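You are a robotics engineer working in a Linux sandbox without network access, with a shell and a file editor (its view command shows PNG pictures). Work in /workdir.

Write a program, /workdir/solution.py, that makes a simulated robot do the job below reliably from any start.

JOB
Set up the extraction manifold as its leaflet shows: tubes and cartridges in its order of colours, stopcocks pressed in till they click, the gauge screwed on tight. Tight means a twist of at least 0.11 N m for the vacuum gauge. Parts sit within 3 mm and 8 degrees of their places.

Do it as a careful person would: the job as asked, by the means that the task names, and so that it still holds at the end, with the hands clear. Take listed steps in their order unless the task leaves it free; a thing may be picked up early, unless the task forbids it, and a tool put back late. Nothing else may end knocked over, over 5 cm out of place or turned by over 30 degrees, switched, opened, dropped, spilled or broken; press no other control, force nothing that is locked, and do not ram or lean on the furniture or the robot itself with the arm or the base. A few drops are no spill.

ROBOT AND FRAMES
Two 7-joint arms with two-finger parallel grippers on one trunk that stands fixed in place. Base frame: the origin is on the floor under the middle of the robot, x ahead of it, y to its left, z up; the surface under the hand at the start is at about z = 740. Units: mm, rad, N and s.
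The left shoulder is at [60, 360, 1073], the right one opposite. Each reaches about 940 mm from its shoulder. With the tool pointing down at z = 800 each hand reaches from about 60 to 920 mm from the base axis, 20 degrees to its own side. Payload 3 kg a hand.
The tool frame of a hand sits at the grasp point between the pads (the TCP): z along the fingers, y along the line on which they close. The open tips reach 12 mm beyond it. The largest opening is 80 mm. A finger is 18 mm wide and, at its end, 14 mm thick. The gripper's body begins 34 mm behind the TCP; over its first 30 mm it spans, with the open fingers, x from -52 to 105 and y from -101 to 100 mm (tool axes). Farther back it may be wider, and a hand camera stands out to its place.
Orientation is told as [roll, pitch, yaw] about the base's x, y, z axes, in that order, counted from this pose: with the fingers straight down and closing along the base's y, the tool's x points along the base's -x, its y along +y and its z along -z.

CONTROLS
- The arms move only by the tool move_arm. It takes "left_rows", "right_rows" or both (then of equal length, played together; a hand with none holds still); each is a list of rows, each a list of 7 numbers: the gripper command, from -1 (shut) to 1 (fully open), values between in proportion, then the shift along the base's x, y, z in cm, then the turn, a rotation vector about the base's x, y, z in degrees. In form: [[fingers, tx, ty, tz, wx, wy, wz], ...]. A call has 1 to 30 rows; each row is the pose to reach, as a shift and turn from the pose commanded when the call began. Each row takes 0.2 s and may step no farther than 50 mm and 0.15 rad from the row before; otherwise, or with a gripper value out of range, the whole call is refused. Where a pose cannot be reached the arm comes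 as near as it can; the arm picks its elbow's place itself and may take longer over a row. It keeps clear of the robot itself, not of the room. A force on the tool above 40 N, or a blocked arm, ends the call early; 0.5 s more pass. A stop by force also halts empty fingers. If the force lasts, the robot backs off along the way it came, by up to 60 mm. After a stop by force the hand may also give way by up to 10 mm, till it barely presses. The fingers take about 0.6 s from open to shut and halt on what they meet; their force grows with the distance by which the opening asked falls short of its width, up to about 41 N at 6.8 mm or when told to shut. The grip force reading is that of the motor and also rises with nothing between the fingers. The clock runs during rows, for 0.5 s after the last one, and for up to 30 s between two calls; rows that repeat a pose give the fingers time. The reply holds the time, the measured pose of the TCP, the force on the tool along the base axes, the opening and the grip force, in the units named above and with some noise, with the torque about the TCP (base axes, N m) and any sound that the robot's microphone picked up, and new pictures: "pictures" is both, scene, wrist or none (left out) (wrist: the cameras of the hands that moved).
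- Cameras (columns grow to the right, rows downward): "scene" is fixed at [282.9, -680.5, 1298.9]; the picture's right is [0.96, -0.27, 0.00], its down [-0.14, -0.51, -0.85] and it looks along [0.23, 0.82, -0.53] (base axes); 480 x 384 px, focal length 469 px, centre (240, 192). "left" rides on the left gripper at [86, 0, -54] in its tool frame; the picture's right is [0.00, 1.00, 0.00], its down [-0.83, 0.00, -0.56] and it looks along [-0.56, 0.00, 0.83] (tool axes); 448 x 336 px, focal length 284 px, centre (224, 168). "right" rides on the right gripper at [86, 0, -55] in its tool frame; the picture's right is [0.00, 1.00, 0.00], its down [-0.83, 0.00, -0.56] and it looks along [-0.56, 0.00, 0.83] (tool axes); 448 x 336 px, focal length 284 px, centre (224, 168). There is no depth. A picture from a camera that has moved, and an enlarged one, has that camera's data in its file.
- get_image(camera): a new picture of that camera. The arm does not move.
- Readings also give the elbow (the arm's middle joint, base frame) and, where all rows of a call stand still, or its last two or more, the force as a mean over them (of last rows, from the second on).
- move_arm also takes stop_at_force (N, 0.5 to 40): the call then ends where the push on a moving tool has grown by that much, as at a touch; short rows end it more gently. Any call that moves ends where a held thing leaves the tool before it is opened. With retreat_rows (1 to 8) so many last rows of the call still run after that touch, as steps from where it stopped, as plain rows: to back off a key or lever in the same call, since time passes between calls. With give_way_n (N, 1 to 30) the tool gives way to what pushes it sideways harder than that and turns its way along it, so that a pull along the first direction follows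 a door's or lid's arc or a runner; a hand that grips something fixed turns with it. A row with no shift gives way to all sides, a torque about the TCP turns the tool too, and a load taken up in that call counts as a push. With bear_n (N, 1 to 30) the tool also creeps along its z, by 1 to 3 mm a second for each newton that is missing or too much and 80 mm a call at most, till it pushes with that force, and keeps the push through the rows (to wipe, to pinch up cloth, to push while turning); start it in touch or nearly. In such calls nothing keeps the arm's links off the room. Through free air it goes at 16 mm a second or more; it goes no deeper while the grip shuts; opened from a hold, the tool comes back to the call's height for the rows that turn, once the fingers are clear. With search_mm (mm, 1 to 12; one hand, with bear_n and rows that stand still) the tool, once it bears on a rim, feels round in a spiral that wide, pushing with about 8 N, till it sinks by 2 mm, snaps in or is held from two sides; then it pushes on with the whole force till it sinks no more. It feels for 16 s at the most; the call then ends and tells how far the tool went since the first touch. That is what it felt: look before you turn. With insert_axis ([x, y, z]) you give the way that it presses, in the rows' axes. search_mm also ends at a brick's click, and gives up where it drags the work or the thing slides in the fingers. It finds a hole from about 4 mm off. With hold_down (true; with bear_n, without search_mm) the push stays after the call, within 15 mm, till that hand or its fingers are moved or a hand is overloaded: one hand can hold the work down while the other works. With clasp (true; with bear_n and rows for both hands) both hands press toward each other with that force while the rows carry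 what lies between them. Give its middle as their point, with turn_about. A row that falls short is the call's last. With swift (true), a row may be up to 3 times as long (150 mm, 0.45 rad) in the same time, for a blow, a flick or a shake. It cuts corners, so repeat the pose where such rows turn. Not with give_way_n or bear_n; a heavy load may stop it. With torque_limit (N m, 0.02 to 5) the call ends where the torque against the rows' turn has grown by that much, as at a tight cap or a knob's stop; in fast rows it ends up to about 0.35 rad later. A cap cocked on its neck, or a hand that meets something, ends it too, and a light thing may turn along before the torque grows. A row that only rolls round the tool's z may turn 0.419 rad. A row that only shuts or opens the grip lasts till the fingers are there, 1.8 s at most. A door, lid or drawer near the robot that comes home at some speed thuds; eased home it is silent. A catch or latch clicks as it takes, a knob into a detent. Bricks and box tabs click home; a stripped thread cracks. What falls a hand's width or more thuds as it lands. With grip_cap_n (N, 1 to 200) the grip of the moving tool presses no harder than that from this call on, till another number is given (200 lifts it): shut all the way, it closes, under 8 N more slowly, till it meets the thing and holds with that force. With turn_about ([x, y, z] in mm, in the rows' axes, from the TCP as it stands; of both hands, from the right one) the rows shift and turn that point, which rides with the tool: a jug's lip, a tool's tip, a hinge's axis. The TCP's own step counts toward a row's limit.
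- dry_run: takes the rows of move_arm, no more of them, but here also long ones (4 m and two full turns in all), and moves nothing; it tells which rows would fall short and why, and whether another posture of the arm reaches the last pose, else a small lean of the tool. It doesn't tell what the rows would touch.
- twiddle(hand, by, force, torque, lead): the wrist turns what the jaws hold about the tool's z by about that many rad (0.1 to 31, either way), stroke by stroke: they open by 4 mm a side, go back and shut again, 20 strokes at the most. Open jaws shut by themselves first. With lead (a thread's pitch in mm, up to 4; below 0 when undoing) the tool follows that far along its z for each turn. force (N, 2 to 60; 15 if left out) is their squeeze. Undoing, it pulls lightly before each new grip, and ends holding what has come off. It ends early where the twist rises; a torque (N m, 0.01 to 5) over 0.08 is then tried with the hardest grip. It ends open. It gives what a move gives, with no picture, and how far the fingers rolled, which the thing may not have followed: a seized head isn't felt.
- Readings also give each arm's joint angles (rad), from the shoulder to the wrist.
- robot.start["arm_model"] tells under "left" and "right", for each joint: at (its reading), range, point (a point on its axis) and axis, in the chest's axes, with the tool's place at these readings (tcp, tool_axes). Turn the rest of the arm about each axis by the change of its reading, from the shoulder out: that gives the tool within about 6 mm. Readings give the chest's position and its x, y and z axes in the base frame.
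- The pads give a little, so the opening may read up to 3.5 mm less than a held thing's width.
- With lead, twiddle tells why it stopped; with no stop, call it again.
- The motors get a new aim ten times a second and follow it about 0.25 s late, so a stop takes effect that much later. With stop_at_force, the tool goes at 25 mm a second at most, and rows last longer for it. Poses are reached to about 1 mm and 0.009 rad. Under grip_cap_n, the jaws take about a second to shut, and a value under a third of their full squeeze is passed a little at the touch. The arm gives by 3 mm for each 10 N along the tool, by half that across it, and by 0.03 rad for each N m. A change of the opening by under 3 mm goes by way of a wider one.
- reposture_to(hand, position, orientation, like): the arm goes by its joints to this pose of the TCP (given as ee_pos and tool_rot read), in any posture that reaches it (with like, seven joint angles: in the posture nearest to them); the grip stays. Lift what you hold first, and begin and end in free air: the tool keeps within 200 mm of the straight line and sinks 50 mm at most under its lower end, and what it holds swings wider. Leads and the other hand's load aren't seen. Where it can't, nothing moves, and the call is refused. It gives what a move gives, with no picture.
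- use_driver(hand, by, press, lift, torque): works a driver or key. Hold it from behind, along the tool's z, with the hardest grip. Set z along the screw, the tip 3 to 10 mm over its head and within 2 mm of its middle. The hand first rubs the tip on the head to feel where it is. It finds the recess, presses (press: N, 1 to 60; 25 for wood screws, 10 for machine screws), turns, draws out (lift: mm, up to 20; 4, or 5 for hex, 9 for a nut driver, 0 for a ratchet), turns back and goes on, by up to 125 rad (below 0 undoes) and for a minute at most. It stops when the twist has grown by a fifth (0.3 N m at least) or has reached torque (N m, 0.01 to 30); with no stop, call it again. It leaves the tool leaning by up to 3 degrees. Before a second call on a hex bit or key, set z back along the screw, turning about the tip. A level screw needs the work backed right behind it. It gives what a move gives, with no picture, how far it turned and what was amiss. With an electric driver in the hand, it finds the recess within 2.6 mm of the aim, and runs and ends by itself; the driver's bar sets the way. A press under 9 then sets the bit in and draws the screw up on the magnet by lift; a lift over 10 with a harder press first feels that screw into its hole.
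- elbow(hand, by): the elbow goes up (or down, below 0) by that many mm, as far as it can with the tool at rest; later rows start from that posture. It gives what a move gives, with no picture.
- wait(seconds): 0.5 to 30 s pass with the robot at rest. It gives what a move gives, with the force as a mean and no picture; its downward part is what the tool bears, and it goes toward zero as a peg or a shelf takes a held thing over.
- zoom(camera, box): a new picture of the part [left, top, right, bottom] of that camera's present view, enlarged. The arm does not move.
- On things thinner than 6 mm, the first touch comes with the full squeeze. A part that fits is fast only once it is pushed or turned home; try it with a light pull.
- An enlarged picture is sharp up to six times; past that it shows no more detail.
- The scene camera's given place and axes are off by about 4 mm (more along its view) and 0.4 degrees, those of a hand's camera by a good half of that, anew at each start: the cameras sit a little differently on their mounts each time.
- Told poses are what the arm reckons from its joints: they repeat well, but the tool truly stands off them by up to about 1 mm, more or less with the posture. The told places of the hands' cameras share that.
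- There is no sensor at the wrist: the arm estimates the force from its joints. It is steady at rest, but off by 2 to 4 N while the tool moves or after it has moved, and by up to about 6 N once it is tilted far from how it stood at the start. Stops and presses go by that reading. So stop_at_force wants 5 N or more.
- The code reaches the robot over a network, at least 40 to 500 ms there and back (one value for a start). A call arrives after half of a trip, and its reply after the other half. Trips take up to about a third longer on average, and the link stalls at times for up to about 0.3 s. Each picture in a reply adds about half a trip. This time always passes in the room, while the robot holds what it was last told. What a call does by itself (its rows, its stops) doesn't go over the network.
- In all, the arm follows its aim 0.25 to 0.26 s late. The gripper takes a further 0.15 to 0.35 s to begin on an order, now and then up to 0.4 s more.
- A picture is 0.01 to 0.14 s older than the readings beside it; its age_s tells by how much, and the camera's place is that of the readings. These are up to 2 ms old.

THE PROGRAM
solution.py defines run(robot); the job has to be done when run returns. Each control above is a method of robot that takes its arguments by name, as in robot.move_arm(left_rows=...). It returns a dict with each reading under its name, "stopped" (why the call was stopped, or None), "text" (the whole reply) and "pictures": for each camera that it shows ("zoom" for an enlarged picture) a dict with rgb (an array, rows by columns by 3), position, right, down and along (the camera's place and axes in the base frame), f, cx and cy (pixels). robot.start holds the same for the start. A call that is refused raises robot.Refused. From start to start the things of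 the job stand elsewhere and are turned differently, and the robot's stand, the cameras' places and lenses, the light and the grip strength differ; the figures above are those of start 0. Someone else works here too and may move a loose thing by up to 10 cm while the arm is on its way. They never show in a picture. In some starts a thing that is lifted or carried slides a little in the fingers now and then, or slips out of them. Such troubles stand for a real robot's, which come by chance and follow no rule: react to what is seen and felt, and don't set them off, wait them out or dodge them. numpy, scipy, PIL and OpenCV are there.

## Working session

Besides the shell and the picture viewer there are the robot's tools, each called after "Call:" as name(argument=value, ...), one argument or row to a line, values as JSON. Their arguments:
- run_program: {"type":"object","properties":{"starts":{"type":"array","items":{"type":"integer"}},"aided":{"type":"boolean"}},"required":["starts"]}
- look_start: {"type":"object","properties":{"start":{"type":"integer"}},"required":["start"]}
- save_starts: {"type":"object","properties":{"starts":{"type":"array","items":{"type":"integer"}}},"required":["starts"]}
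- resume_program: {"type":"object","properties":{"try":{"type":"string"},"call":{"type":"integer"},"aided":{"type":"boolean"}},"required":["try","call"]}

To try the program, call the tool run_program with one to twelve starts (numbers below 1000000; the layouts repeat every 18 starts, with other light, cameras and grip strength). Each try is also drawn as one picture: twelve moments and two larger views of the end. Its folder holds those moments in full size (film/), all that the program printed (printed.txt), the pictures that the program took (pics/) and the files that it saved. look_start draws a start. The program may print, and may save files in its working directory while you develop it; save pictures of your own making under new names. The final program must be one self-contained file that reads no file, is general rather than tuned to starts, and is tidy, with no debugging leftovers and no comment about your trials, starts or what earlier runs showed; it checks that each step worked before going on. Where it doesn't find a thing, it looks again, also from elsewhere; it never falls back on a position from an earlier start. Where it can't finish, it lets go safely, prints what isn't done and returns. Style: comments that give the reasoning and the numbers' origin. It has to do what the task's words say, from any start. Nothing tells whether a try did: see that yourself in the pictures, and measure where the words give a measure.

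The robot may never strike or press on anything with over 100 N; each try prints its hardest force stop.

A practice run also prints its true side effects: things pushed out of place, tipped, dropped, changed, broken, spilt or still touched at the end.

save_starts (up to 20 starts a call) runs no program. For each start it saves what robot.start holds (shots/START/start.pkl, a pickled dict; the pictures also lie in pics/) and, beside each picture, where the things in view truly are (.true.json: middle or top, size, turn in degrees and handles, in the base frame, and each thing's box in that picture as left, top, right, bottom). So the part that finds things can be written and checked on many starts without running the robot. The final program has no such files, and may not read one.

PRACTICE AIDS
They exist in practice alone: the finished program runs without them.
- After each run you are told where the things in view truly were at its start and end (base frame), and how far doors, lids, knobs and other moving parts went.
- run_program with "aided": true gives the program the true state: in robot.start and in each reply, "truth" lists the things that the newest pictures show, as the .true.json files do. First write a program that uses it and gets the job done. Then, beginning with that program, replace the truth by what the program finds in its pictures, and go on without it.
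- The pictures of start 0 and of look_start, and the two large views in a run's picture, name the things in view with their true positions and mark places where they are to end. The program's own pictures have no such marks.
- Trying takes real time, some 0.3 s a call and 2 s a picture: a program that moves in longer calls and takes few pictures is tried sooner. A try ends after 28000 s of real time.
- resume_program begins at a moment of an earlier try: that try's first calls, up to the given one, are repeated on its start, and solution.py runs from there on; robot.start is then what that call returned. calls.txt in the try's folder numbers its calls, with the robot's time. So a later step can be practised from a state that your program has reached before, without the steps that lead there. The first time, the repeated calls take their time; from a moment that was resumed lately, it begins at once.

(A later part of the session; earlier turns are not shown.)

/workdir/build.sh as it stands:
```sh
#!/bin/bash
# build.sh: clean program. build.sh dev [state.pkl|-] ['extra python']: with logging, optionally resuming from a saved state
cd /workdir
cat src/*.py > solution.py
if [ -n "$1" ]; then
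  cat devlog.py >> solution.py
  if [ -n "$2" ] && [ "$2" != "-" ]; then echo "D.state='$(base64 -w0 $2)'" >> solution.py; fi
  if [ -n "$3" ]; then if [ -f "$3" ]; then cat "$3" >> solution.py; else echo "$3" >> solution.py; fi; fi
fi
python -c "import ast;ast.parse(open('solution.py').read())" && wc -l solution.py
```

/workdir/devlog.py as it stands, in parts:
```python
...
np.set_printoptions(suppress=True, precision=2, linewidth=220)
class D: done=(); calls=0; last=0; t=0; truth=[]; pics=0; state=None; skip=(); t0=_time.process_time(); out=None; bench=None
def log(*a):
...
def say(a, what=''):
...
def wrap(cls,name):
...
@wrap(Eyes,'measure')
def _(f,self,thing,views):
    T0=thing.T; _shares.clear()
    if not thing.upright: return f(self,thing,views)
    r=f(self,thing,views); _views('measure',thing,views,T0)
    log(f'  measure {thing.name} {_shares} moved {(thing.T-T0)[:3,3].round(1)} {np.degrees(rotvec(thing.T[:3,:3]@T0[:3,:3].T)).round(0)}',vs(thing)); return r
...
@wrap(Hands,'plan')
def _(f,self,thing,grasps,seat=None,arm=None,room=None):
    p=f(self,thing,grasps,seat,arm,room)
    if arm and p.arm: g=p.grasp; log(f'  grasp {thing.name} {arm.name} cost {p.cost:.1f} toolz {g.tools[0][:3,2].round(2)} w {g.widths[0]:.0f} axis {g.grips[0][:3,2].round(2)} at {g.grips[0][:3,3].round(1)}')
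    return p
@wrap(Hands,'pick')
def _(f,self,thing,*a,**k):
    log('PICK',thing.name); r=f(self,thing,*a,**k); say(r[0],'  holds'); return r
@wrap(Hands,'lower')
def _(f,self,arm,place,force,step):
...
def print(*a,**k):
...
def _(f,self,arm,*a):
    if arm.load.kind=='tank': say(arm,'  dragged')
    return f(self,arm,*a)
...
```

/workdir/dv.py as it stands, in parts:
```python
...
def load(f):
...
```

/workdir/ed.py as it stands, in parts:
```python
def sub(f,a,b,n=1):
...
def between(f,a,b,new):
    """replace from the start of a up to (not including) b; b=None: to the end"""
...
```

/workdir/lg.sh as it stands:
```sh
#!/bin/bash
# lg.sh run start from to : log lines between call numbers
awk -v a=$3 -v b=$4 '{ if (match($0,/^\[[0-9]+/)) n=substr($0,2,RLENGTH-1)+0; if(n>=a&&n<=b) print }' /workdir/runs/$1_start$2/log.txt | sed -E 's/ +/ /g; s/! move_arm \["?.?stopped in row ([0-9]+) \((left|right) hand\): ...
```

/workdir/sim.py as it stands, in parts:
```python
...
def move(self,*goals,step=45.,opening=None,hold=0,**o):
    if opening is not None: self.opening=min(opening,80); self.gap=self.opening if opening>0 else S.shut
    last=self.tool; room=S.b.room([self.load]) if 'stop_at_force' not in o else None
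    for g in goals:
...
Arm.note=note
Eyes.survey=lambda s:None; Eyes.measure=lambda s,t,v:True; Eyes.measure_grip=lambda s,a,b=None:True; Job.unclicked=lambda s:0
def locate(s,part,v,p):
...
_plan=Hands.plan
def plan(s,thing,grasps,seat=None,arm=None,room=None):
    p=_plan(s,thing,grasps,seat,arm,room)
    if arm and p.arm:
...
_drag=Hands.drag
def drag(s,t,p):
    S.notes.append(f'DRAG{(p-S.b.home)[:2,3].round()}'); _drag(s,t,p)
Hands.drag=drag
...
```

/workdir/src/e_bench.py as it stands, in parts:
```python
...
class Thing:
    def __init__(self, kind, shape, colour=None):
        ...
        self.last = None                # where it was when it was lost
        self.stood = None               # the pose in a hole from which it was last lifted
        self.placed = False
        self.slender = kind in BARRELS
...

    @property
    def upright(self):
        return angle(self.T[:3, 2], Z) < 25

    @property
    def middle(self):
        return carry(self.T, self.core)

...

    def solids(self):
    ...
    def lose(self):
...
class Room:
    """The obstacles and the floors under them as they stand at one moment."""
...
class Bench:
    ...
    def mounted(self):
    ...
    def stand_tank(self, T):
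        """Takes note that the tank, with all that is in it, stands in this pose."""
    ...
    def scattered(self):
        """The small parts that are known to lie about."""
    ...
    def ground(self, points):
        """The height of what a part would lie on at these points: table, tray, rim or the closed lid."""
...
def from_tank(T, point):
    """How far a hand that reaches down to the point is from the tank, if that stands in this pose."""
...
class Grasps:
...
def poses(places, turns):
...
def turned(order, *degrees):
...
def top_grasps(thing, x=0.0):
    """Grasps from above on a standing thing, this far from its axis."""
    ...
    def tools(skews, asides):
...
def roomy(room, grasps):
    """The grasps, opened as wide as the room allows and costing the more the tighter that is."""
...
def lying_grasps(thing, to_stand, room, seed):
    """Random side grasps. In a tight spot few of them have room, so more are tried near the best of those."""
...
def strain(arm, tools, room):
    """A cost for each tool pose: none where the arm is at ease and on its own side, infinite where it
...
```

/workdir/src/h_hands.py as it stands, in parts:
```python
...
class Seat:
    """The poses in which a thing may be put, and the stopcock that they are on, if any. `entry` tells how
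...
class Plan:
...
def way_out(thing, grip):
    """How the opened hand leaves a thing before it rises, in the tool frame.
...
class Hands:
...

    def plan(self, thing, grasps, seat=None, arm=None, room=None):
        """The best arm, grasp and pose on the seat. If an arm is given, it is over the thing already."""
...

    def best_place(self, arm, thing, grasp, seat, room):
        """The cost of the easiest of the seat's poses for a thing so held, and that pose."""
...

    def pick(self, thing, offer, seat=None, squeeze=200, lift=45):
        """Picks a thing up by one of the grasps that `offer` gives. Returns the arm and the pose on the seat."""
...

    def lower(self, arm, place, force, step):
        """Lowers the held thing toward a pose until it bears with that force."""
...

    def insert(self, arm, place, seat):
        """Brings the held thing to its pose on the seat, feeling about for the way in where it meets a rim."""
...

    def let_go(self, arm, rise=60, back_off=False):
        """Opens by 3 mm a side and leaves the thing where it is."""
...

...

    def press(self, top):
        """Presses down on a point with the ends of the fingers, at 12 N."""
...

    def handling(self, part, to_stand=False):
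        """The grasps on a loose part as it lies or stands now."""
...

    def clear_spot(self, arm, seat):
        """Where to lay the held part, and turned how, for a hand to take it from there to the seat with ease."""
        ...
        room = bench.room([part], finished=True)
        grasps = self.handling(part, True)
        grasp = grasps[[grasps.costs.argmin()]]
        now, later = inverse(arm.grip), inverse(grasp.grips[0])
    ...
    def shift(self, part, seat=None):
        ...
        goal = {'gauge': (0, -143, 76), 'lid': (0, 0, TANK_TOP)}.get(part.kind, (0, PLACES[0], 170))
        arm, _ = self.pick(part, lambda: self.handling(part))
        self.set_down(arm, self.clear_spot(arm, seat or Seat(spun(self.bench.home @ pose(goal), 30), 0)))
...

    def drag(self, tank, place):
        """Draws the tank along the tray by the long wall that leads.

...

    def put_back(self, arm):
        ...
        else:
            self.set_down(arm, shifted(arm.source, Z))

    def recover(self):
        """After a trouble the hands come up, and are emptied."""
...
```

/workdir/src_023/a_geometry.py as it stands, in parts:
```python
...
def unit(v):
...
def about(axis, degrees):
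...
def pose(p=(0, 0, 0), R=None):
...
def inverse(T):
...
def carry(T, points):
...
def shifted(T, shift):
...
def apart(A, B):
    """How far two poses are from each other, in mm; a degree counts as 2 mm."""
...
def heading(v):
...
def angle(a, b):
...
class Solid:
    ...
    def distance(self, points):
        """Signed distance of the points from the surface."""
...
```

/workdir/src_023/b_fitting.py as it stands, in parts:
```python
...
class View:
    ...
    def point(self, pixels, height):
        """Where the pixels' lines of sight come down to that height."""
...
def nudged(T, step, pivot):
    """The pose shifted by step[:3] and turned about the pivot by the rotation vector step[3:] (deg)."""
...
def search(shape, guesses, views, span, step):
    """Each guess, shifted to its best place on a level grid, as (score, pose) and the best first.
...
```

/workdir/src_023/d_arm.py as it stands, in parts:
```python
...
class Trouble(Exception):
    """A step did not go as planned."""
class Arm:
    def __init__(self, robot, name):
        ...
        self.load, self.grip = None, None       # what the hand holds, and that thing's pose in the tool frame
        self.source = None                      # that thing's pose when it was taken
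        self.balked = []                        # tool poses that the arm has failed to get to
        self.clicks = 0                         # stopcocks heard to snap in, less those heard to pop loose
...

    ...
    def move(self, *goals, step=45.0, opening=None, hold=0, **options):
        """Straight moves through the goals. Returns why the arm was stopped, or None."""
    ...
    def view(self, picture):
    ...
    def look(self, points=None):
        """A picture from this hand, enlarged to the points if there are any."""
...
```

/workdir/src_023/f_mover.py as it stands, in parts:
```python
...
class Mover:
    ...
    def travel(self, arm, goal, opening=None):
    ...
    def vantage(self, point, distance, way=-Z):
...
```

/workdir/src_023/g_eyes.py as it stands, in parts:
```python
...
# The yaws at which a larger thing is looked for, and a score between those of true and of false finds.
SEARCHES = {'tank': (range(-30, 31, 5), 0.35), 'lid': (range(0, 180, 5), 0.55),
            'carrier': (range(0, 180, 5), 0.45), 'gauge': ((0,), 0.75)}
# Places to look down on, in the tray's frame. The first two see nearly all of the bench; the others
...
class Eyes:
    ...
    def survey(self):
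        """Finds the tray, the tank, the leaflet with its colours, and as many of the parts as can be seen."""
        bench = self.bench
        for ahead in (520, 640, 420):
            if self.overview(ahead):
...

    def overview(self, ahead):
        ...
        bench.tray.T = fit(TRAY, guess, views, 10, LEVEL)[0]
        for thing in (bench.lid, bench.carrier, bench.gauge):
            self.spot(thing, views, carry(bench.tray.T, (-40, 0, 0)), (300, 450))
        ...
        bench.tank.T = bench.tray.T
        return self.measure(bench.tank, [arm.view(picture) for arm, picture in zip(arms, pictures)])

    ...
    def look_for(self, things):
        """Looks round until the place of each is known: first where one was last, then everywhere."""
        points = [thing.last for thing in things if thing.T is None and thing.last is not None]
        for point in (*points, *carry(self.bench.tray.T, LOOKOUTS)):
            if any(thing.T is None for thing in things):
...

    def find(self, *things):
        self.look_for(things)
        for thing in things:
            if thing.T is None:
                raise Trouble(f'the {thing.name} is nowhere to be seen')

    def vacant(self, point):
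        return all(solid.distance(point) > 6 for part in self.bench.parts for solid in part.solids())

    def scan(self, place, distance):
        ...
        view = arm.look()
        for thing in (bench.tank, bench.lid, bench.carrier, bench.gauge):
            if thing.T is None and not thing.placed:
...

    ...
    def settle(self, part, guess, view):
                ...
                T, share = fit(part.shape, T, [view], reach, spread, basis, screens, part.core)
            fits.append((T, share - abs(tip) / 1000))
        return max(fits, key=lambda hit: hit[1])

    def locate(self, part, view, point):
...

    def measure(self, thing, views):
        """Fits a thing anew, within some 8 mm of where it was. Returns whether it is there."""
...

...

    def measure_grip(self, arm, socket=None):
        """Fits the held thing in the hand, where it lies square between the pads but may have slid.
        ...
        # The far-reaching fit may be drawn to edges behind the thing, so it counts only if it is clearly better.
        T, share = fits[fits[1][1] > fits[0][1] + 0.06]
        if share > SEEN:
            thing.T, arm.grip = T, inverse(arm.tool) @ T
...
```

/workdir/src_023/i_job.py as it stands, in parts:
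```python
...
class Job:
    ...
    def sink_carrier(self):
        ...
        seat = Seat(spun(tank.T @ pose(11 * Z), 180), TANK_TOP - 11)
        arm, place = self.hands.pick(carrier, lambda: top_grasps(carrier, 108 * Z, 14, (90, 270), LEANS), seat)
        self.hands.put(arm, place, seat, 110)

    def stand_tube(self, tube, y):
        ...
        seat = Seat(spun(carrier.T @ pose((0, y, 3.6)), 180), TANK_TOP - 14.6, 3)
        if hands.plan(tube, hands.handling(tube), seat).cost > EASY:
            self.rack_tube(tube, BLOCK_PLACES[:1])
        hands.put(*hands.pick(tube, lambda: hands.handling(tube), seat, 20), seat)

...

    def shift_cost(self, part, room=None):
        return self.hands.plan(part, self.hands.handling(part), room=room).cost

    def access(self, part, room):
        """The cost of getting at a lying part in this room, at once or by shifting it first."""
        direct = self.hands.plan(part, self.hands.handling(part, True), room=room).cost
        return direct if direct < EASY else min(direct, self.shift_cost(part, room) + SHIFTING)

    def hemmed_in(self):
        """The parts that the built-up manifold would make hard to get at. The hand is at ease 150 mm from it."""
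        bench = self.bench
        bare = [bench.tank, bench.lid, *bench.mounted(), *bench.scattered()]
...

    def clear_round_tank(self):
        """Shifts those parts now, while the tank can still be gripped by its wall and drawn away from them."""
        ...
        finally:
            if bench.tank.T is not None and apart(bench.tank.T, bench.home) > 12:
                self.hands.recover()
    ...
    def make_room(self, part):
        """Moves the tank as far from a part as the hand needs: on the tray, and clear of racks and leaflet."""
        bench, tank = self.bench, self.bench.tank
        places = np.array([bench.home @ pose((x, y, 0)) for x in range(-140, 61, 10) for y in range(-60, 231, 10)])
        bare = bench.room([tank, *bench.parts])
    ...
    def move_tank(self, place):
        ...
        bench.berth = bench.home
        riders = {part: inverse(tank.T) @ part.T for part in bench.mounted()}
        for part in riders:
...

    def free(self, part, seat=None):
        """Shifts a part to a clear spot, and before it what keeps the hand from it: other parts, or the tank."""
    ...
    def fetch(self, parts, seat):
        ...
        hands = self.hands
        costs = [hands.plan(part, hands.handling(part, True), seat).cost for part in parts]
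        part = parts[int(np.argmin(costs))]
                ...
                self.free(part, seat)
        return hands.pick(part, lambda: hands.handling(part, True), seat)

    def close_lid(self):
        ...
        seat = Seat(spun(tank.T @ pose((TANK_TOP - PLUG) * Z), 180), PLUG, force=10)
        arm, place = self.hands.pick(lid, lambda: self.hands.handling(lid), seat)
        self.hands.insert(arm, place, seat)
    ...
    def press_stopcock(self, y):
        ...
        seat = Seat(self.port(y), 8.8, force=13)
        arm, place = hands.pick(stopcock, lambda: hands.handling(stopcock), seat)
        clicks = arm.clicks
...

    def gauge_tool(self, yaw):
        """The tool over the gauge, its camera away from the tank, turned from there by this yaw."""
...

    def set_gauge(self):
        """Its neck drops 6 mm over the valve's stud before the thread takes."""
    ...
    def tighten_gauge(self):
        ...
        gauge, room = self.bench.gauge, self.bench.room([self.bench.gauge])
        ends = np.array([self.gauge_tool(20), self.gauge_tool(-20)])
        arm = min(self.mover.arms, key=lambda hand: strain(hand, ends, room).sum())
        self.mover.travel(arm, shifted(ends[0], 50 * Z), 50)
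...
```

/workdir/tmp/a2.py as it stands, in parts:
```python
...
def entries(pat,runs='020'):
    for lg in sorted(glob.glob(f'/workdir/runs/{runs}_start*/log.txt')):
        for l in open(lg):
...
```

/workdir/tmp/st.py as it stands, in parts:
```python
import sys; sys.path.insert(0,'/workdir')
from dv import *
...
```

```bash
cd /workdir && cat > tmp/e1.py <<'EOF'
import sys; sys.path.insert(0,'/workdir')
from ed import *
# ---- d, e
sub('d',"""        self.source = None                      # that thing's pose when it was taken\n""","")
sub('e',"""        self.stood = None               # the pose in a hole from which it was last lifted\n""",
        """        self.source = None              # the pose from which it was last lifted\n""")
sub('e',"""    @property
    def middle(self):""","""    @property
    def from_hole(self):
        return self.slender and self.source is not None and angle(self.source[:3, 2], Z) < 25

    @property
    def middle(self):""")
# ---- h
between('h',"    def plan(self, thing, grasps","    def best_place",'''    def grasps(self, thing, seat, room):
        """The ways to take a thing as it lies or stands now: for putting it on the seat, if there is one."""
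        if thing.kind == 'tank':
            leads = (seat.poses[0] - thing.T)[:3, 3] @ thing.T[:3, 0] > 0
            return roomy(room, top_grasps(thing, WALL if leads else -WALL))
        if thing.upright:
            return roomy(room, top_grasps(thing))
        grasps = lying_grasps(thing, seat is not None, room, self.seed)
        if seat and thing.kind == 'stopcock' and not self.bench.level(thing.points(2)):
            grasps.costs = grasps.costs + 4         # on the rim its height is too uncertain for so short a hold
        return grasps

    def plan(self, thing, seat=None, arm=None, room=None):
        """The best arm, grasp and pose on the seat. If an arm is given, it is over the thing already."""
        room, best = room or self.bench.room([thing]), Plan()
        grasps = self.grasps(thing, seat, room)
        ranks = grasps.ranks()
        if seat:            # each then takes long to weigh, so the dearer ones are thinned out to some 80
            ranks = ranks[np.diff(np.floor(15 * np.log(1 + np.arange(len(ranks) + 1)))) > 0]
        for start, hand in itertools.product(range(0, len(ranks), 90), [arm] if arm else self.mover.arms):
            lot = grasps[ranks[start:start + 90]]
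            if lot.costs[0] > best.cost - (1 if start else 0):
                break
            costs = lot.costs + strain(hand, lot.tools, room)
            if arm:
                costs += [arm.off(pose(arm.tool[:3, 3], tool[:3, :3])) / 30 for tool in lot.tools]
            for k in np.argsort(costs)[:40]:
                if costs[k] > best.cost - 0.2 or costs[k] == np.inf:
                    break
                extra, place = self.best_place(hand, thing, lot[k:k + 1], seat, room) if seat else (0, None)
                if costs[k] + extra < best.cost:
                    best = Plan(costs[k] + extra, hand, lot[k:k + 1], place)
        return best

''')
between('h',"    def pick(self, thing, offer","    def lower",'''    def take(self, thing, seat=None):
        """Shuts a hand on a thing. Returns the arm and the pose that the thing is to have on the seat."""
        plan = self.plan(thing, seat)
        if not plan.arm:
            raise Trouble(f'no hand has room to take the {thing.name}')
        arm = plan.arm
        self.mover.travel(arm, shifted(plan.grasp.tools[0], (60 if thing.slender else 90) * Z), plan.grasp.widths[0])
        # Someone may have moved it while the hand was on its way.
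        self.eyes.inspect(thing, arm)
        plan = self.plan(thing, seat, arm)
        if not plan.arm:
            raise Trouble(f'the {arm.name} hand has no room to take the {thing.name}')
        tool, width = plan.grasp.tools[0], plan.grasp.shut[0]
        self.mover.travel(arm, shifted(tool, 40 * Z), plan.grasp.widths[0])
        arm.move(shifted(tool, 24 * Z), step=9) or arm.move(tool, step=4, stop_at_force=9)
        if arm.tool[2, 3] > tool[2, 3] + 2.5:           # a touch nearer than that is only the ground
            arm.move(shifted(arm.tool, 45 * Z), step=15)
            self.eyes.inspect(thing)
            raise Trouble(f'the fingers met something on their way down to the {thing.name}')
        squeeze = 20 if thing.kind == 'tube' else 200           # those are of thin glass
        arm.move(arm.tool if arm.reply['stopped'] else tool, opening=0, hold=3, grip_cap_n=squeeze)
        if arm.gap < width - 5:         # the pads give by up to 3.5 mm
            arm.move(arm.tool, shifted(arm.tool, 45 * Z), step=15, opening=width + 4)
            self.eyes.inspect(thing)
            raise Trouble(f'the fingers missed the {thing.name}')
        if arm.gap < width + 3:         # the pads have squared and centred it
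            arm.grip = shifted(plan.grasp.grips[0], carry(inverse(arm.tool), tool[:3, 3]) * (1, 0, 1))
        else:
            arm.grip = inverse(arm.tool) @ thing.T
        return arm, plan.place

    def pick(self, thing, seat=None):
        """Takes a thing and lifts it."""
        arm, place = self.take(thing, seat)
        arm.load, thing.source = thing, arm.tool @ arm.grip
        if thing.kind == 'stopcock' and thing.from_hole:
            # Should it have snapped in, it would take the lid along; a twist of 5 degrees frees it.
            arm.move(nudged(arm.tool, np.r_[0.5 * Z, 11 * Z], thing.middle), hold=1)
        if arm.move(shifted(arm.tool, 45 * Z), step=12):
            raise Trouble(f'the {thing.name} did not come up')
        return arm, place

''')
between('h',"    def let_go(self","    def press",'''    def let_go(self, arm, rise=60, out=(0, 0, 0)):
        """Opens by 3 mm a side or a little more, and leaves the thing where it is."""
        arm.load = None
        arm.move(arm.tool, opening=max(arm.gap, 15) + 7, hold=2)
        away = arm.tool @ pose(out)
        arm.move(away, shifted(away, 20 * Z), step=10)
        arm.move(shifted(away, rise * Z))

    def put(self, arm, place, seat, rise=60):
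        """Inserts the held thing, lets go of it, and looks whether it has stayed."""
        thing = arm.load
        self.insert(arm, place, seat)
        self.let_go(arm, rise, way_out(thing, arm.grip))
        self.check(thing, place, arm)

    def check(self, thing, place, arm=None):
        """Looks whether a thing is at its place. One that stands in a narrow socket can only be turned in it."""
        thing.T, thing.source, thing.placed = place, None, True
        for looker in (arm, None):
            self.eyes.inspect(thing, looker)
            off = 0 if thing.kind in ('stopcock', 'cartridge') else np.linalg.norm((thing.T - place)[:3, 3])
            if off < 3.5 and (thing.kind != 'stopcock' or angle(thing.T[:3, 0], place[:3, 0]) < 6):
                return
        thing.placed = False
        raise Trouble(f'the {thing.name} is off its place')

    def set_down(self, arm, place):
        thing = arm.load
        self.mover.travel(arm, shifted(place, 16 * Z) @ inverse(arm.grip))
        self.lower(arm, place, 8, 3)
        self.let_go(arm)
        if not thing.slender:           # it has dropped flat on its foot
            thing.T = pose((*thing.T[:2, 3], self.bench.ground(thing.middle)), about(Z, heading(thing.T[:3, 0])))

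''')
between('h',"    def handling(self","    def clear_spot","")
sub('h',"""        grasps = self.handling(part, True)
""","""        grasps = self.grasps(part, seat, Room([], []))
""")
sub('h',"self.pick(part, lambda: self.handling(part))","self.pick(part)")
between('h',"    def drag(self","    def recover",'''    def drag(self, place):
        """Draws the tank along the tray by the long wall that leads.

        The pads cannot hold its 18 N level, so it is lifted no more than takes the weight off its feet:
        by 9 mm, of which the arm's sag takes 6. Rows count from the pose that was commanded, so under
        that load all of the move has to be one call. Hanging askew, the tank comes down some 8 mm ahead.
        """
        tank = self.bench.tank
        arm, _ = self.take(tank, Seat(place, TANK_TOP))
        aim = place @ pose(np.clip(carry(inverse(place), tank.T[:3, 3])[0], -8, 8) * X)
        path = [shifted(T, height * Z) for T, height in ((tank.T, 5), (tank.T, 9), (aim, 9), (aim, 4), (aim, 0))]
        arm.move(*(T @ inverse(arm.grip) for T in path), step=max(apart(tank.T, aim) / 16, 6))
        self.bench.stand_tank(shifted(place, (arm.tool @ arm.grip - aim)[:3, 3] * (1, 1, 0)))
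        self.let_go(arm)
        self.eyes.inspect(tank)
        if apart(tank.T, place) > 25:
            raise Trouble('the tank did not follow the hand')

    def put_back(self, arm):
        """Returns the held thing to where it was taken; one that stood in a hole must find that again."""
        thing = arm.load
        if thing.from_hole and self.eyes.measure_grip(arm):
            self.insert(arm, thing.source, Seat(thing.source, *((30, 1) if thing.kind == 'tube' else (7.8, 3))))
            self.let_go(arm)
        else:
            self.set_down(arm, shifted(thing.source, Z))

''')
# ---- g
sub('g',"""SEARCHES = {'tank': (range(-30, 31, 5), 0.35), 'lid': (range(0, 180, 5), 0.55),
            'carrier': (range(0, 180, 5), 0.45), 'gauge': ((0,), 0.75)}""",
"""SEARCHES = {'lid': (range(0, 180, 5), 0.55), 'carrier': (range(0, 180, 5), 0.45), 'gauge': ((0,), 0.75)}""")
sub('g',"[arm.view(picture) for arm, picture in zip(arms, pictures)])","[arm.view(picture) for arm, picture in zip(arms, pictures)], True)")
sub('g',"for thing in (bench.tank, bench.lid, bench.carrier, bench.gauge):","for thing in (bench.lid, bench.carrier, bench.gauge):")
sub('g','''        points = [thing.last for thing in things if thing.T is None and thing.last is not None]
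''','''        for thing in things:
            if thing.T is None and thing.from_hole:         # it may have slipped back in
                thing.T, thing.source = thing.source, None
                if not self.present(thing):
                    thing.T = None
        points = [thing.last for thing in things if thing.T is None and thing.last is not None]
''')
sub('g',"""            fits.append((T, share - abs(tip) / 1000))
""","""            # It cannot reach into another thing by more than the 1.5 mm that the two fits may be off.
            depth = max(max(-solid.distance(carry(T, part.skin)).min(), 7 - solid.distance(carry(T, part.core)))
                        for solid in screens)
            fits.append((T, share - abs(tip) / 1000 - max(depth - 1.5, 0) / 25))
""")
between('g',"    def measure(self","    def measure_grip",'''    def measure(self, thing, views, afar=False):
        """Fits a thing anew, within some 8 mm of where it was. Returns whether it is there.

        The tank shows too faintly to be told from other things except as a whole; so only from afar is it
        looked for farther off, and it is never given up for lost.
        """
        bench = self.bench
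        if not thing.upright:
            return self.locate(thing, views[0], thing.middle)
        span, most = (100, 15) if afar and thing is bench.tank else (8, 6)
        turns = {'stopcock': range(-30, 31, 6), 'tank': range(-most, most + 1, 3), 'lid': range(-6, 7, 3),
                 'carrier': range(-6, 7, 3)}.get(thing.kind, (0,))
        guess = search(thing.shape, [thing.T @ pose(R=about(Z, turn)) for turn in turns], views, span, 2 + span // 50)[0][1]
        sunk = thing.placed and thing.kind in ('carrier', 'tube')           # those show through the glass
        # Its height is known, unless it reaches onto the tray's rim or has yet to be shown to sit right down.
        level = thing.kind != 'cartridge' and (thing.placed or thing is bench.tank or bench.level(thing.points(3)))
        T, share = fit(thing.shape, guess, views, 4, LEVEL if level else UNEVEN,
                       screens=bench.room([thing, bench.tank] if sunk else [thing]).solids)
        if share > SEEN and thing is bench.tank:
            bench.stand_tank(T)
        elif share > SEEN:
            thing.T = T
        return share > SEEN

    def present(self, thing, arm=None):
        """Measures a thing from where this arm is, and failing that, from two other places."""
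        points = thing.points(12 if thing.upright else 22)
        if arm and self.measure(thing, [arm.look(points)]):
            return True
        ways = (0, 0, -1), (0.4, 0, -0.9)
        if thing.slender and thing.upright:         # only from the side does it show that it stands
            ways = (0.8, 0, -0.6), (0, 0, -1) if thing.kind == 'tube' else (0.6, 0.35, -0.7)
        lookers = (self.mover.vantage(thing.middle, 200 if thing.slender else 320, unit(way)) for way in ways)
        return any(self.measure(thing, [looker.look(points)], True) for looker in lookers)

    def inspect(self, thing, arm=None):
        if not self.present(thing, arm):
            if thing is not self.bench.tank:
                thing.lose()
            raise Trouble(f'the {thing.name} is not where it should be')

''')
sub('g',"""        T, share = fits[fits[1][1] > fits[0][1] + 0.06]
""","""        # Close to the camera the lid shows too few edges to tell.
        T, share = fits[fits[1][1] > max(fits[0][1] + 0.09, SEEN) and (thing.kind != 'lid' or fits[0][1] <= SEEN)]
""")
# ---- i
sub('i',"self.hands.pick(carrier, lambda: top_grasps(carrier, 108 * Z, 14, (90, 270), LEANS), seat)\n        self.hands.put(arm, place, seat, 110)","self.hands.pick(carrier, seat)\n        self.hands.put(arm, place, seat, 110)")
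sub('i',"hands.plan(tube, hands.handling(tube), seat)","hands.plan(tube, seat)")
sub('i',"hands.pick(tube, lambda: hands.handling(tube), seat, 20)","hands.pick(tube, seat)")
between('i',"    def shift_cost","    def clear_round_tank",'''    def shift_cost(self, part, room=None):
        return self.hands.plan(part, room=room).cost

    def hemmed_in(self):
        """The parts that would be hard to get at beside the built-up manifold. The hand is at ease 150 mm from it."""
        bench = self.bench
        later = bench.room([bench.tank, bench.lid, *bench.mounted(), *bench.scattered()], finished=True)
        return [part for part in bench.scattered()
                if from_tank(bench.home, part.middle) < 150 and self.shift_cost(part, later) > EASY]

''')
sub('i',"if bench.tank.T is not None and apart(bench.tank.T, bench.home) > 12:","if apart(bench.tank.T, bench.home) > 12:")
between('i',"        riders = {part","    def free(self",'''        self.attempt(self.hands.drag, place)

''')
sub('i',"""        bench, tank = self.bench, self.bench.tank
        bench.berth = place""","""        bench = self.bench
        bench.berth = place""")
sub('i',"hands.plan(part, hands.handling(part, True), seat)","hands.plan(part, seat)")
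sub('i',"hands.pick(part, lambda: hands.handling(part, True), seat)","hands.pick(part, seat)")
sub('i',"self.hands.pick(lid, lambda: self.hands.handling(lid), seat)","self.hands.pick(lid, seat)")
sub('i',"hands.pick(stopcock, lambda: hands.handling(stopcock), seat)","hands.pick(stopcock, seat)")
between('i',"    def gauge_tool","    def set_gauge","")
sub('i',"""        ends = np.array([self.gauge_tool(20), self.gauge_tool(-20)])
""","""        # The two ends of a stroke, with the camera away from the tank.
        ends = poses(carry(gauge.T, 34 * Z), self.bench.tank.T[:3, :3] @ turned('Z', (110, 70)) @ DOWN)
""")
sub('i',"shifted(arm.source, Z)","shifted(arm.load.source, Z)")
EOF
python tmp/e1.py && grep -n "confirm\|handling\|\.source\|LEANS\|stood" src/*.py dv.py dev.py tmp/st.py | cut -c1-150; cat dv.py | head -60
```

```text
src/e_bench.py:8:# hold, and where along it they should be for the part to be stood up.
src/e_bench.py:19:        self.source = None              # the pose from which it was last lifted
src/e_bench.py:33:        return self.slender and self.source is not None and angle(self.source[:3, 2], Z) < 25
src/g_eyes.py:101:                thing.T, thing.source = thing.source, None
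src/h_hands.py:128:        arm.load, thing.source = thing, arm.tool @ arm.grip
src/h_hands.py:178:        thing.T, thing.source, thing.placed = place, None, True
src/h_hands.py:266:        """Returns the held thing to where it was taken; one that stood in a hole must find that again."""
src/h_hands.py:269:            self.insert(arm, thing.source, Seat(thing.source, *((30, 1) if thing.kind == 'tube' else (7.8, 3))))
src/h_hands.py:272:            self.set_down(arm, shifted(thing.source, Z))
src/i_job.py:170:        """Picks up the handiest of these lying parts so that it can be stood on the seat."""
src/i_job.py:273:            if stops == 2:          # a second stroke confirms that it was the gauge that resisted
src/i_job.py:301:                    self.hands.set_down(arm, shifted(arm.load.source, Z))
from dev import *
def load(f):
    kind,colour,T0,T,views,arms,solids=pickle.load(open(f,'rb'))
    shape={'stopcock':STOPCOCK,'lid':LID,'tank':TANK,'carrier':CARRIER,'gauge':GAUGE}.get(kind) or (CARTRIDGES if kind=='cartridge' else TUBES)[colour]
    V=[];A=[]
    for d in views:
        k=int(np.argmin([np.linalg.norm((a[1]@MOUNT)[:3,3]-d['camera'][:3,3]) for a in arms]))
        v=View(d,d['camera'],arms[k][0]); v.clear=d['clear']; V.append(v); A.append(arms[k])
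    th=Thing(kind,shape,colour); th.T=T0
    return th,T0,T,V,A,[Solid(*s) for s in solids]
def save(name,ims,cols=2):
    h=max(i.shape[0] for i in ims); w=max(i.shape[1] for i in ims); rows=(len(ims)+cols-1)//cols
    S=np.zeros((rows*h,cols*w,3),np.uint8)
    for k,i in enumerate(ims): S[k//cols*h:k//cols*h+i.shape[0],k%cols*w:k%cols*w+i.shape[1]]=i
    cv2.imwrite('/workdir/tmp/'+name+'.png',S[...,::-1])
```

```bash
cd /workdir && cat tmp/st.py; cat tmp/sh.py | head -30; ./lg.sh 023 26 385 400 170; grep -n "locate\|TROUBLE" runs/023_start40/log.txt | cut -c1-170 | tail -22
```

```text
import sys; sys.path.insert(0,'/workdir')
from dv import *
def job_at(run,st,n):
    s=pickle.load(open(f'/workdir/runs/{run}_start{st}/state{n:04d}.pkl','rb'))[0]
    job=Job(FakeRobot(pickle.load(open(f'/workdir/shots/{st%18}/start.pkl','rb')))); b=job.bench
    for t,x in zip([b.tray,b.leaflet,b.tank,*b.parts],s['things']): t.T,t.last,t.placed=x
    b.order,b.home,job.hands.seed=s['order'],s['home'],s['seed']; b.berth=b.home
    return job,b
"""sh.py run start call... : dumps with the fitted outline"""
from a2 import *
ims=[]; run,st=sys.argv[1:3]
for c in sys.argv[3:]:
    if ':' in c: st,c=c.split(':')
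    f=sorted(glob.glob(f'/workdir/runs/{run}_start{st}/v{int(c):04d}_*.pkl'))[0]
    th,T0,T,V,A,S=load(f); im=draw(V[0],[(th.shape,T)] if T is not None else [],1.0); cv2.putText(im,f'{st}:{c}',(4,14),0,.5,(255,255,0)); ims.append(im)
save('a1',ims,min(3,len(ims)))
[385 1028s] ! move_arm ['heard: snap']
[385 1028s] lower stopcock off [0.3 0.2 2.2] left p[661.9 30.3 914.5] z[-0. 0.03 -1.] F[-2.3, 1.1, 6.3] gap 13.4 gf 24.6
[389 1032s] measure stopcock [0.56] moved [0.4 1.4 -0.1] [-0. -0. 1.] at [657. 31. 900.] tilt 0 ERR [0. 1. 0.5] ttilt 0
[389 1032s] STEP press_stopcock 69.0 state388 cpu 271 pics 84
[389 1032s] SHIFT stopcock
[389 1032s] PICK stopcock
[392 1048s] locate stopcock [0.53, 0.54, 0.53, 0.53, 0.5, 0.54] True p [741. -213. 754.] at [734. -212. 752.] tilt 90 ERR [-8.7 -3.6 -0.2] ttilt 90
[392 1048s] grasp stopcock right cost 3.9 toolz [-0. -0. -1.] w 27 axis [-1. 0. -0.] at [15.6 0. 6.7]
[395 1058s] touch 7
[399 1066s] locate stopcock [0.48, 0.49, 0.52, 0.48, 0.52, 0.25] True p [740. -214. 754.] at [743. -208. 754.] tilt 98 ERR [0.2 0.3 2.] ttilt 90
[399 1066s] TROUBLE the fingers met something on their way down to the stopcock
[400 1069s] SHIFT stopcock
[400 1069s] PICK stopcock
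5:[13 41s]   locate red cartridge [0.63, 0.27] True p [676. -76. 752.] at [ 673. -100.  756.] tilt 88 ERR [-0.8 -0.4  0.6] ttilt 88
6:[14 41s]   locate green cartridge [0.71, 0.66, 0.7, 0.66, 0.69, 0.22] True p [ 659. -150.  752.] at [ 658. -171.  757.] tilt 89 ERR [-0.7  0.5 -0.4] ttilt 91
7:[15 41s]   locate stopcock [0.51, 0.51, 0.51, 0.5, 0.51, 0.22, 0.22, 0.22, 0.22, 0.21] True p [ 437. -184.  752.] at [ 430. -180.  745.] tilt 88 ERR [-0.3 -0.2 -0.7] tt
8:[16 41s]   locate stopcock [0.48, 0.22] True p [ 575. -114.  752.] at [ 581. -119.  753.] tilt 89 ERR [-1.2  0.2  0.9] ttilt 90
9:[17 41s]   locate stopcock [0.48, 0.24] True p [ 654. -218.  752.] at [ 655. -227.  746.] tilt 90 ERR [-0.7  0.3 -0.3] ttilt 90
10:[18 41s]   locate stopcock [0.52, 0.3] True p [566.  36. 752.] at [560.  35. 753.] tilt 91 ERR [-0.7 -0.4  0.8] ttilt 90
11:[21 51s]   locate yellow cartridge [0.63, 0.62, 0.59, 0.64, 0.62, 0.08, 0.17, 0.26, 0.23, 0.16] True p [759.  16. 752.] at [740.  20. 756.] tilt 83 ERR [-0.2 -0.2 -0.1
12:[24 55s]   locate blue cartridge [0.73, 0.36] True p [491. 202. 752.] at [500. 184. 755.] tilt 88 ERR [-0.4  2.5 -0.2] ttilt 88
62:[117 250s]   locate stopcock [0.53, 0.28] True p [554.  37. 754.] at [560.  35. 752.] tilt 90 ERR [-0.8 -0.2  0.4] ttilt 90
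66:[123 265s] TROUBLE <run_path>.Trouble: the stopcock slipped out of the fingers
67:[129 276s]   locate stopcock [0.46, 0.11] True p [ 653. -215.  752.] at [ 656. -226.  746.] tilt 90 ERR [ 0.2  0.7 -0.4] ttilt 90
70:[129 276s] TROUBLE <run_path>.Trouble: no hand has room to take the stopcock
73:[130 290s] TROUBLE <run_path>.Trouble: no hand has room to take the stopcock
76:[131 301s] TROUBLE <run_path>.Trouble: no hand has room to take the stopcock
79:[132 314s] TROUBLE <run_path>.Trouble: no hand has room to take the stopcock
106:[132 314s] TROUBLE <run_path>.Trouble: it went wrong 5 times over
```

```bash
cd /workdir && cat > tmp/e2.py <<'EOF'
import sys; sys.path.insert(0,'/workdir')
from ed import *
between('g',"            # It cannot reach into another","        return max(fits","""            # A fit that reaches into another thing by more than the 1.5 mm that the two may be off is less likely.
            depth = -min(solid.distance(carry(T, part.skin)).min() for solid in screens)
            fits.append((T, share - abs(tip) / 1000 - np.clip(depth - 1.5, 0, 3) / 30))
""")
between('g',"        if share > SEEN + 0.05:","    def measure(self","""        found = share > SEEN + 0.05 and self.vacant(carry(T, part.core), 3, part)
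        if found:
            part.T = T
        return found

""")
between('g',"    def vacant(self","    def scan","""    def vacant(self, point, margin=6, but=None):
        \"\"\"Whether no known part accounts for what is seen at this point.\"\"\"
        return all(solid.distance(point) > margin
                   for part in self.bench.parts if part is not but for solid in part.solids())

""")
EOF
python tmp/e2.py; cat > tmp/t37.py <<'EOF'
from a2 import *
from st import *
_C={'stopcock':(5,0,8),'cartridge':(0,0,28),'tube':(0,0,50)}
n=0;bad=[]
for runs in ('023',):
  for lg in sorted(glob.glob(f'/workdir/runs/{runs}_start*/log.txt')):
    st=int(lg.split('start')[1].split('/')[0]); s0=sorted(glob.glob(lg.replace('log.txt','state*.pkl')))
    job,b=job_at(runs,st,int(s0[0][-8:-4]))
    for l in open(lg):
        m=re.match(r'\[(\d+) \d+s\]\s+locate (.*?) \[.*\] True .*tilt (\d+) ERR \[(.*?)\] ttilt (\d+)',l)
        if not m: continue
        f=lg.replace('log.txt',f'v{int(m[1]):04d}_locate.pkl'); err=np.array(m[4].split(),float)
        th,T0,T,V,A,S=load(f); true=carry(T,_C[th.kind])-err
        if true[2]>800 or np.abs(err).max()>40: continue
        b.room=lambda but=(),S=S: Room(S,[]); job.eyes.vacant=lambda *a:True
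        ok=job.eyes.locate(th,V[0],T0[:3,3]); e=carry(th.T,_C[th.kind])-true; n+=1
        if not ok or np.abs(e).max()>2.5 or np.abs(err).max()>2.5: print(f[14:],th.name,ok,'old',err,'new',e.round(1),flush=True)
print(n)
EOF
cd tmp && time python t37.py
```

```text
023_start20/v0013_locate.pkl yellow cartridge True old [-0.7  0.  -2.8] new [-0.7  0.  -2.8]
023_start26/v0392_locate.pkl stopcock True old [-8.7 -3.6 -0.2] new [-0.4 -0.4 -0.1]
023_start52/v0019_locate.pkl stopcock True old [ 1.9 -0.2 -3.8] new [ 1.9 -0.2 -3.8]
023_start52/v0314_locate.pkl stopcock True old [-1.2  0.2 -5.2] new [-1.2  0.2 -5.2]
147
real	1m17.725s
user	1m17.413s
sys	0m0.107s
```

```bash
cd /workdir && cat > tmp/e3.py <<'EOF'
import sys; sys.path.insert(0,'/workdir')
from ed import *
f='/workdir/devlog.py'
sub(f,"""def _(f,self,thing,views):
    T0=thing.T; _shares.clear()
    if not thing.upright: return f(self,thing,views)
    r=f(self,thing,views);""","""def _(f,self,thing,views,*a):
    T0=thing.T; _shares.clear()
    if not thing.upright: return f(self,thing,views,*a)
    r=f(self,thing,views,*a);""")
sub(f,"""def _(f,self,thing,grasps,seat=None,arm=None,room=None):
    p=f(self,thing,grasps,seat,arm,room)""","""def _(f,self,thing,seat=None,arm=None,room=None):
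    p=f(self,thing,seat,arm,room)""")
sub(f,"""@wrap(Hands,'pick')
def _(f,self,thing,*a,**k):
    log('PICK',thing.name); r=f(self,thing,*a,**k); say(r[0],'  holds'); return r
""","""@wrap(Hands,'take')
def _(f,self,thing,*a,**k):
    log('PICK',thing.name); return f(self,thing,*a,**k)
@wrap(Hands,'pick')
def _(f,self,thing,*a,**k):
    r=f(self,thing,*a,**k); say(r[0],'  holds'); arm=r[0]
    key=thing.kind+('2' if thing.kind=='stopcock' and thing.from_hole else ''); D.picks[key]=D.picks.get(key,0)+1
    for kk,n,dz in D.drop:
        if (kk,n)==(key,D.picks[key]):
            log('TEST DROP',thing.name,dz); arm.move(shifted(arm.tool,(dz-45)*Z),step=12); arm.load=None
            arm.move(arm.tool,opening=arm.gap+7,hold=3); arm.move(shifted(arm.tool,(110-dz)*Z),step=15); arm.load=thing; arm.move(arm.tool,opening=0,hold=4)
    return r
""")
sub(f,"class D: done=();","class D: drop=(); picks={}; done=();")
sub(f,"    if arm.load.kind=='tank': say(arm,'  dragged')","    if arm.load is None: say(arm,'  dragged')")
f='/workdir/sim.py'
sub(f,"""def plan(s,thing,grasps,seat=None,arm=None,room=None):
    p=_plan(s,thing,grasps,seat,arm,room)""","""def plan(s,thing,seat=None,arm=None,room=None):
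    p=_plan(s,thing,seat,arm,room)""")
sub(f,"def drag(s,t,p):","def drag(s,p):"); sub(f,"_drag(s,t,p)","_drag(s,p)")
sub(f,"Eyes.measure=lambda s,t,v:True","Eyes.measure=lambda s,t,v,a=0:True")
sub(f,"room=S.b.room([self.load]) if 'stop_at_force' not in o else None","room=None")
EOF
python tmp/e3.py; cat tmp/simall.sh; ./build.sh; time python sim.py 2
```

```text
cd /workdir; export OMP_NUM_THREADS=1
python sim.py 2 3 15 17 5 4 1 6 7 > tmp/simA.txt 2>&1 &
python sim.py 8 14 16 0 9 10 11 12 13 > tmp/simB.txt 2>&1 &
2100 solution.py
2 [550. 108.] ok cpu 225 t 890 carrL4 ~cR4 DRAG[ 10. 180.] tankL2 ~sR2 ~cR2 ~cL3 DRAG[0. 0.] tankL3 sR2 sR4 sL5 ~sR4 sR2 cR3 cR2 cL2 cR2 gaugL5
real	3m46.174s
user	2m41.009s
sys	0m50.814s
```

```bash
cd /workdir && rm -rf src_025 && cp -r src src_025 && ./build.sh dev && (nice -n 19 bash tmp/simall.sh >/dev/null 2>&1 &) ; sleep 1; echo started
```

```text
2237 solution.py
started
```

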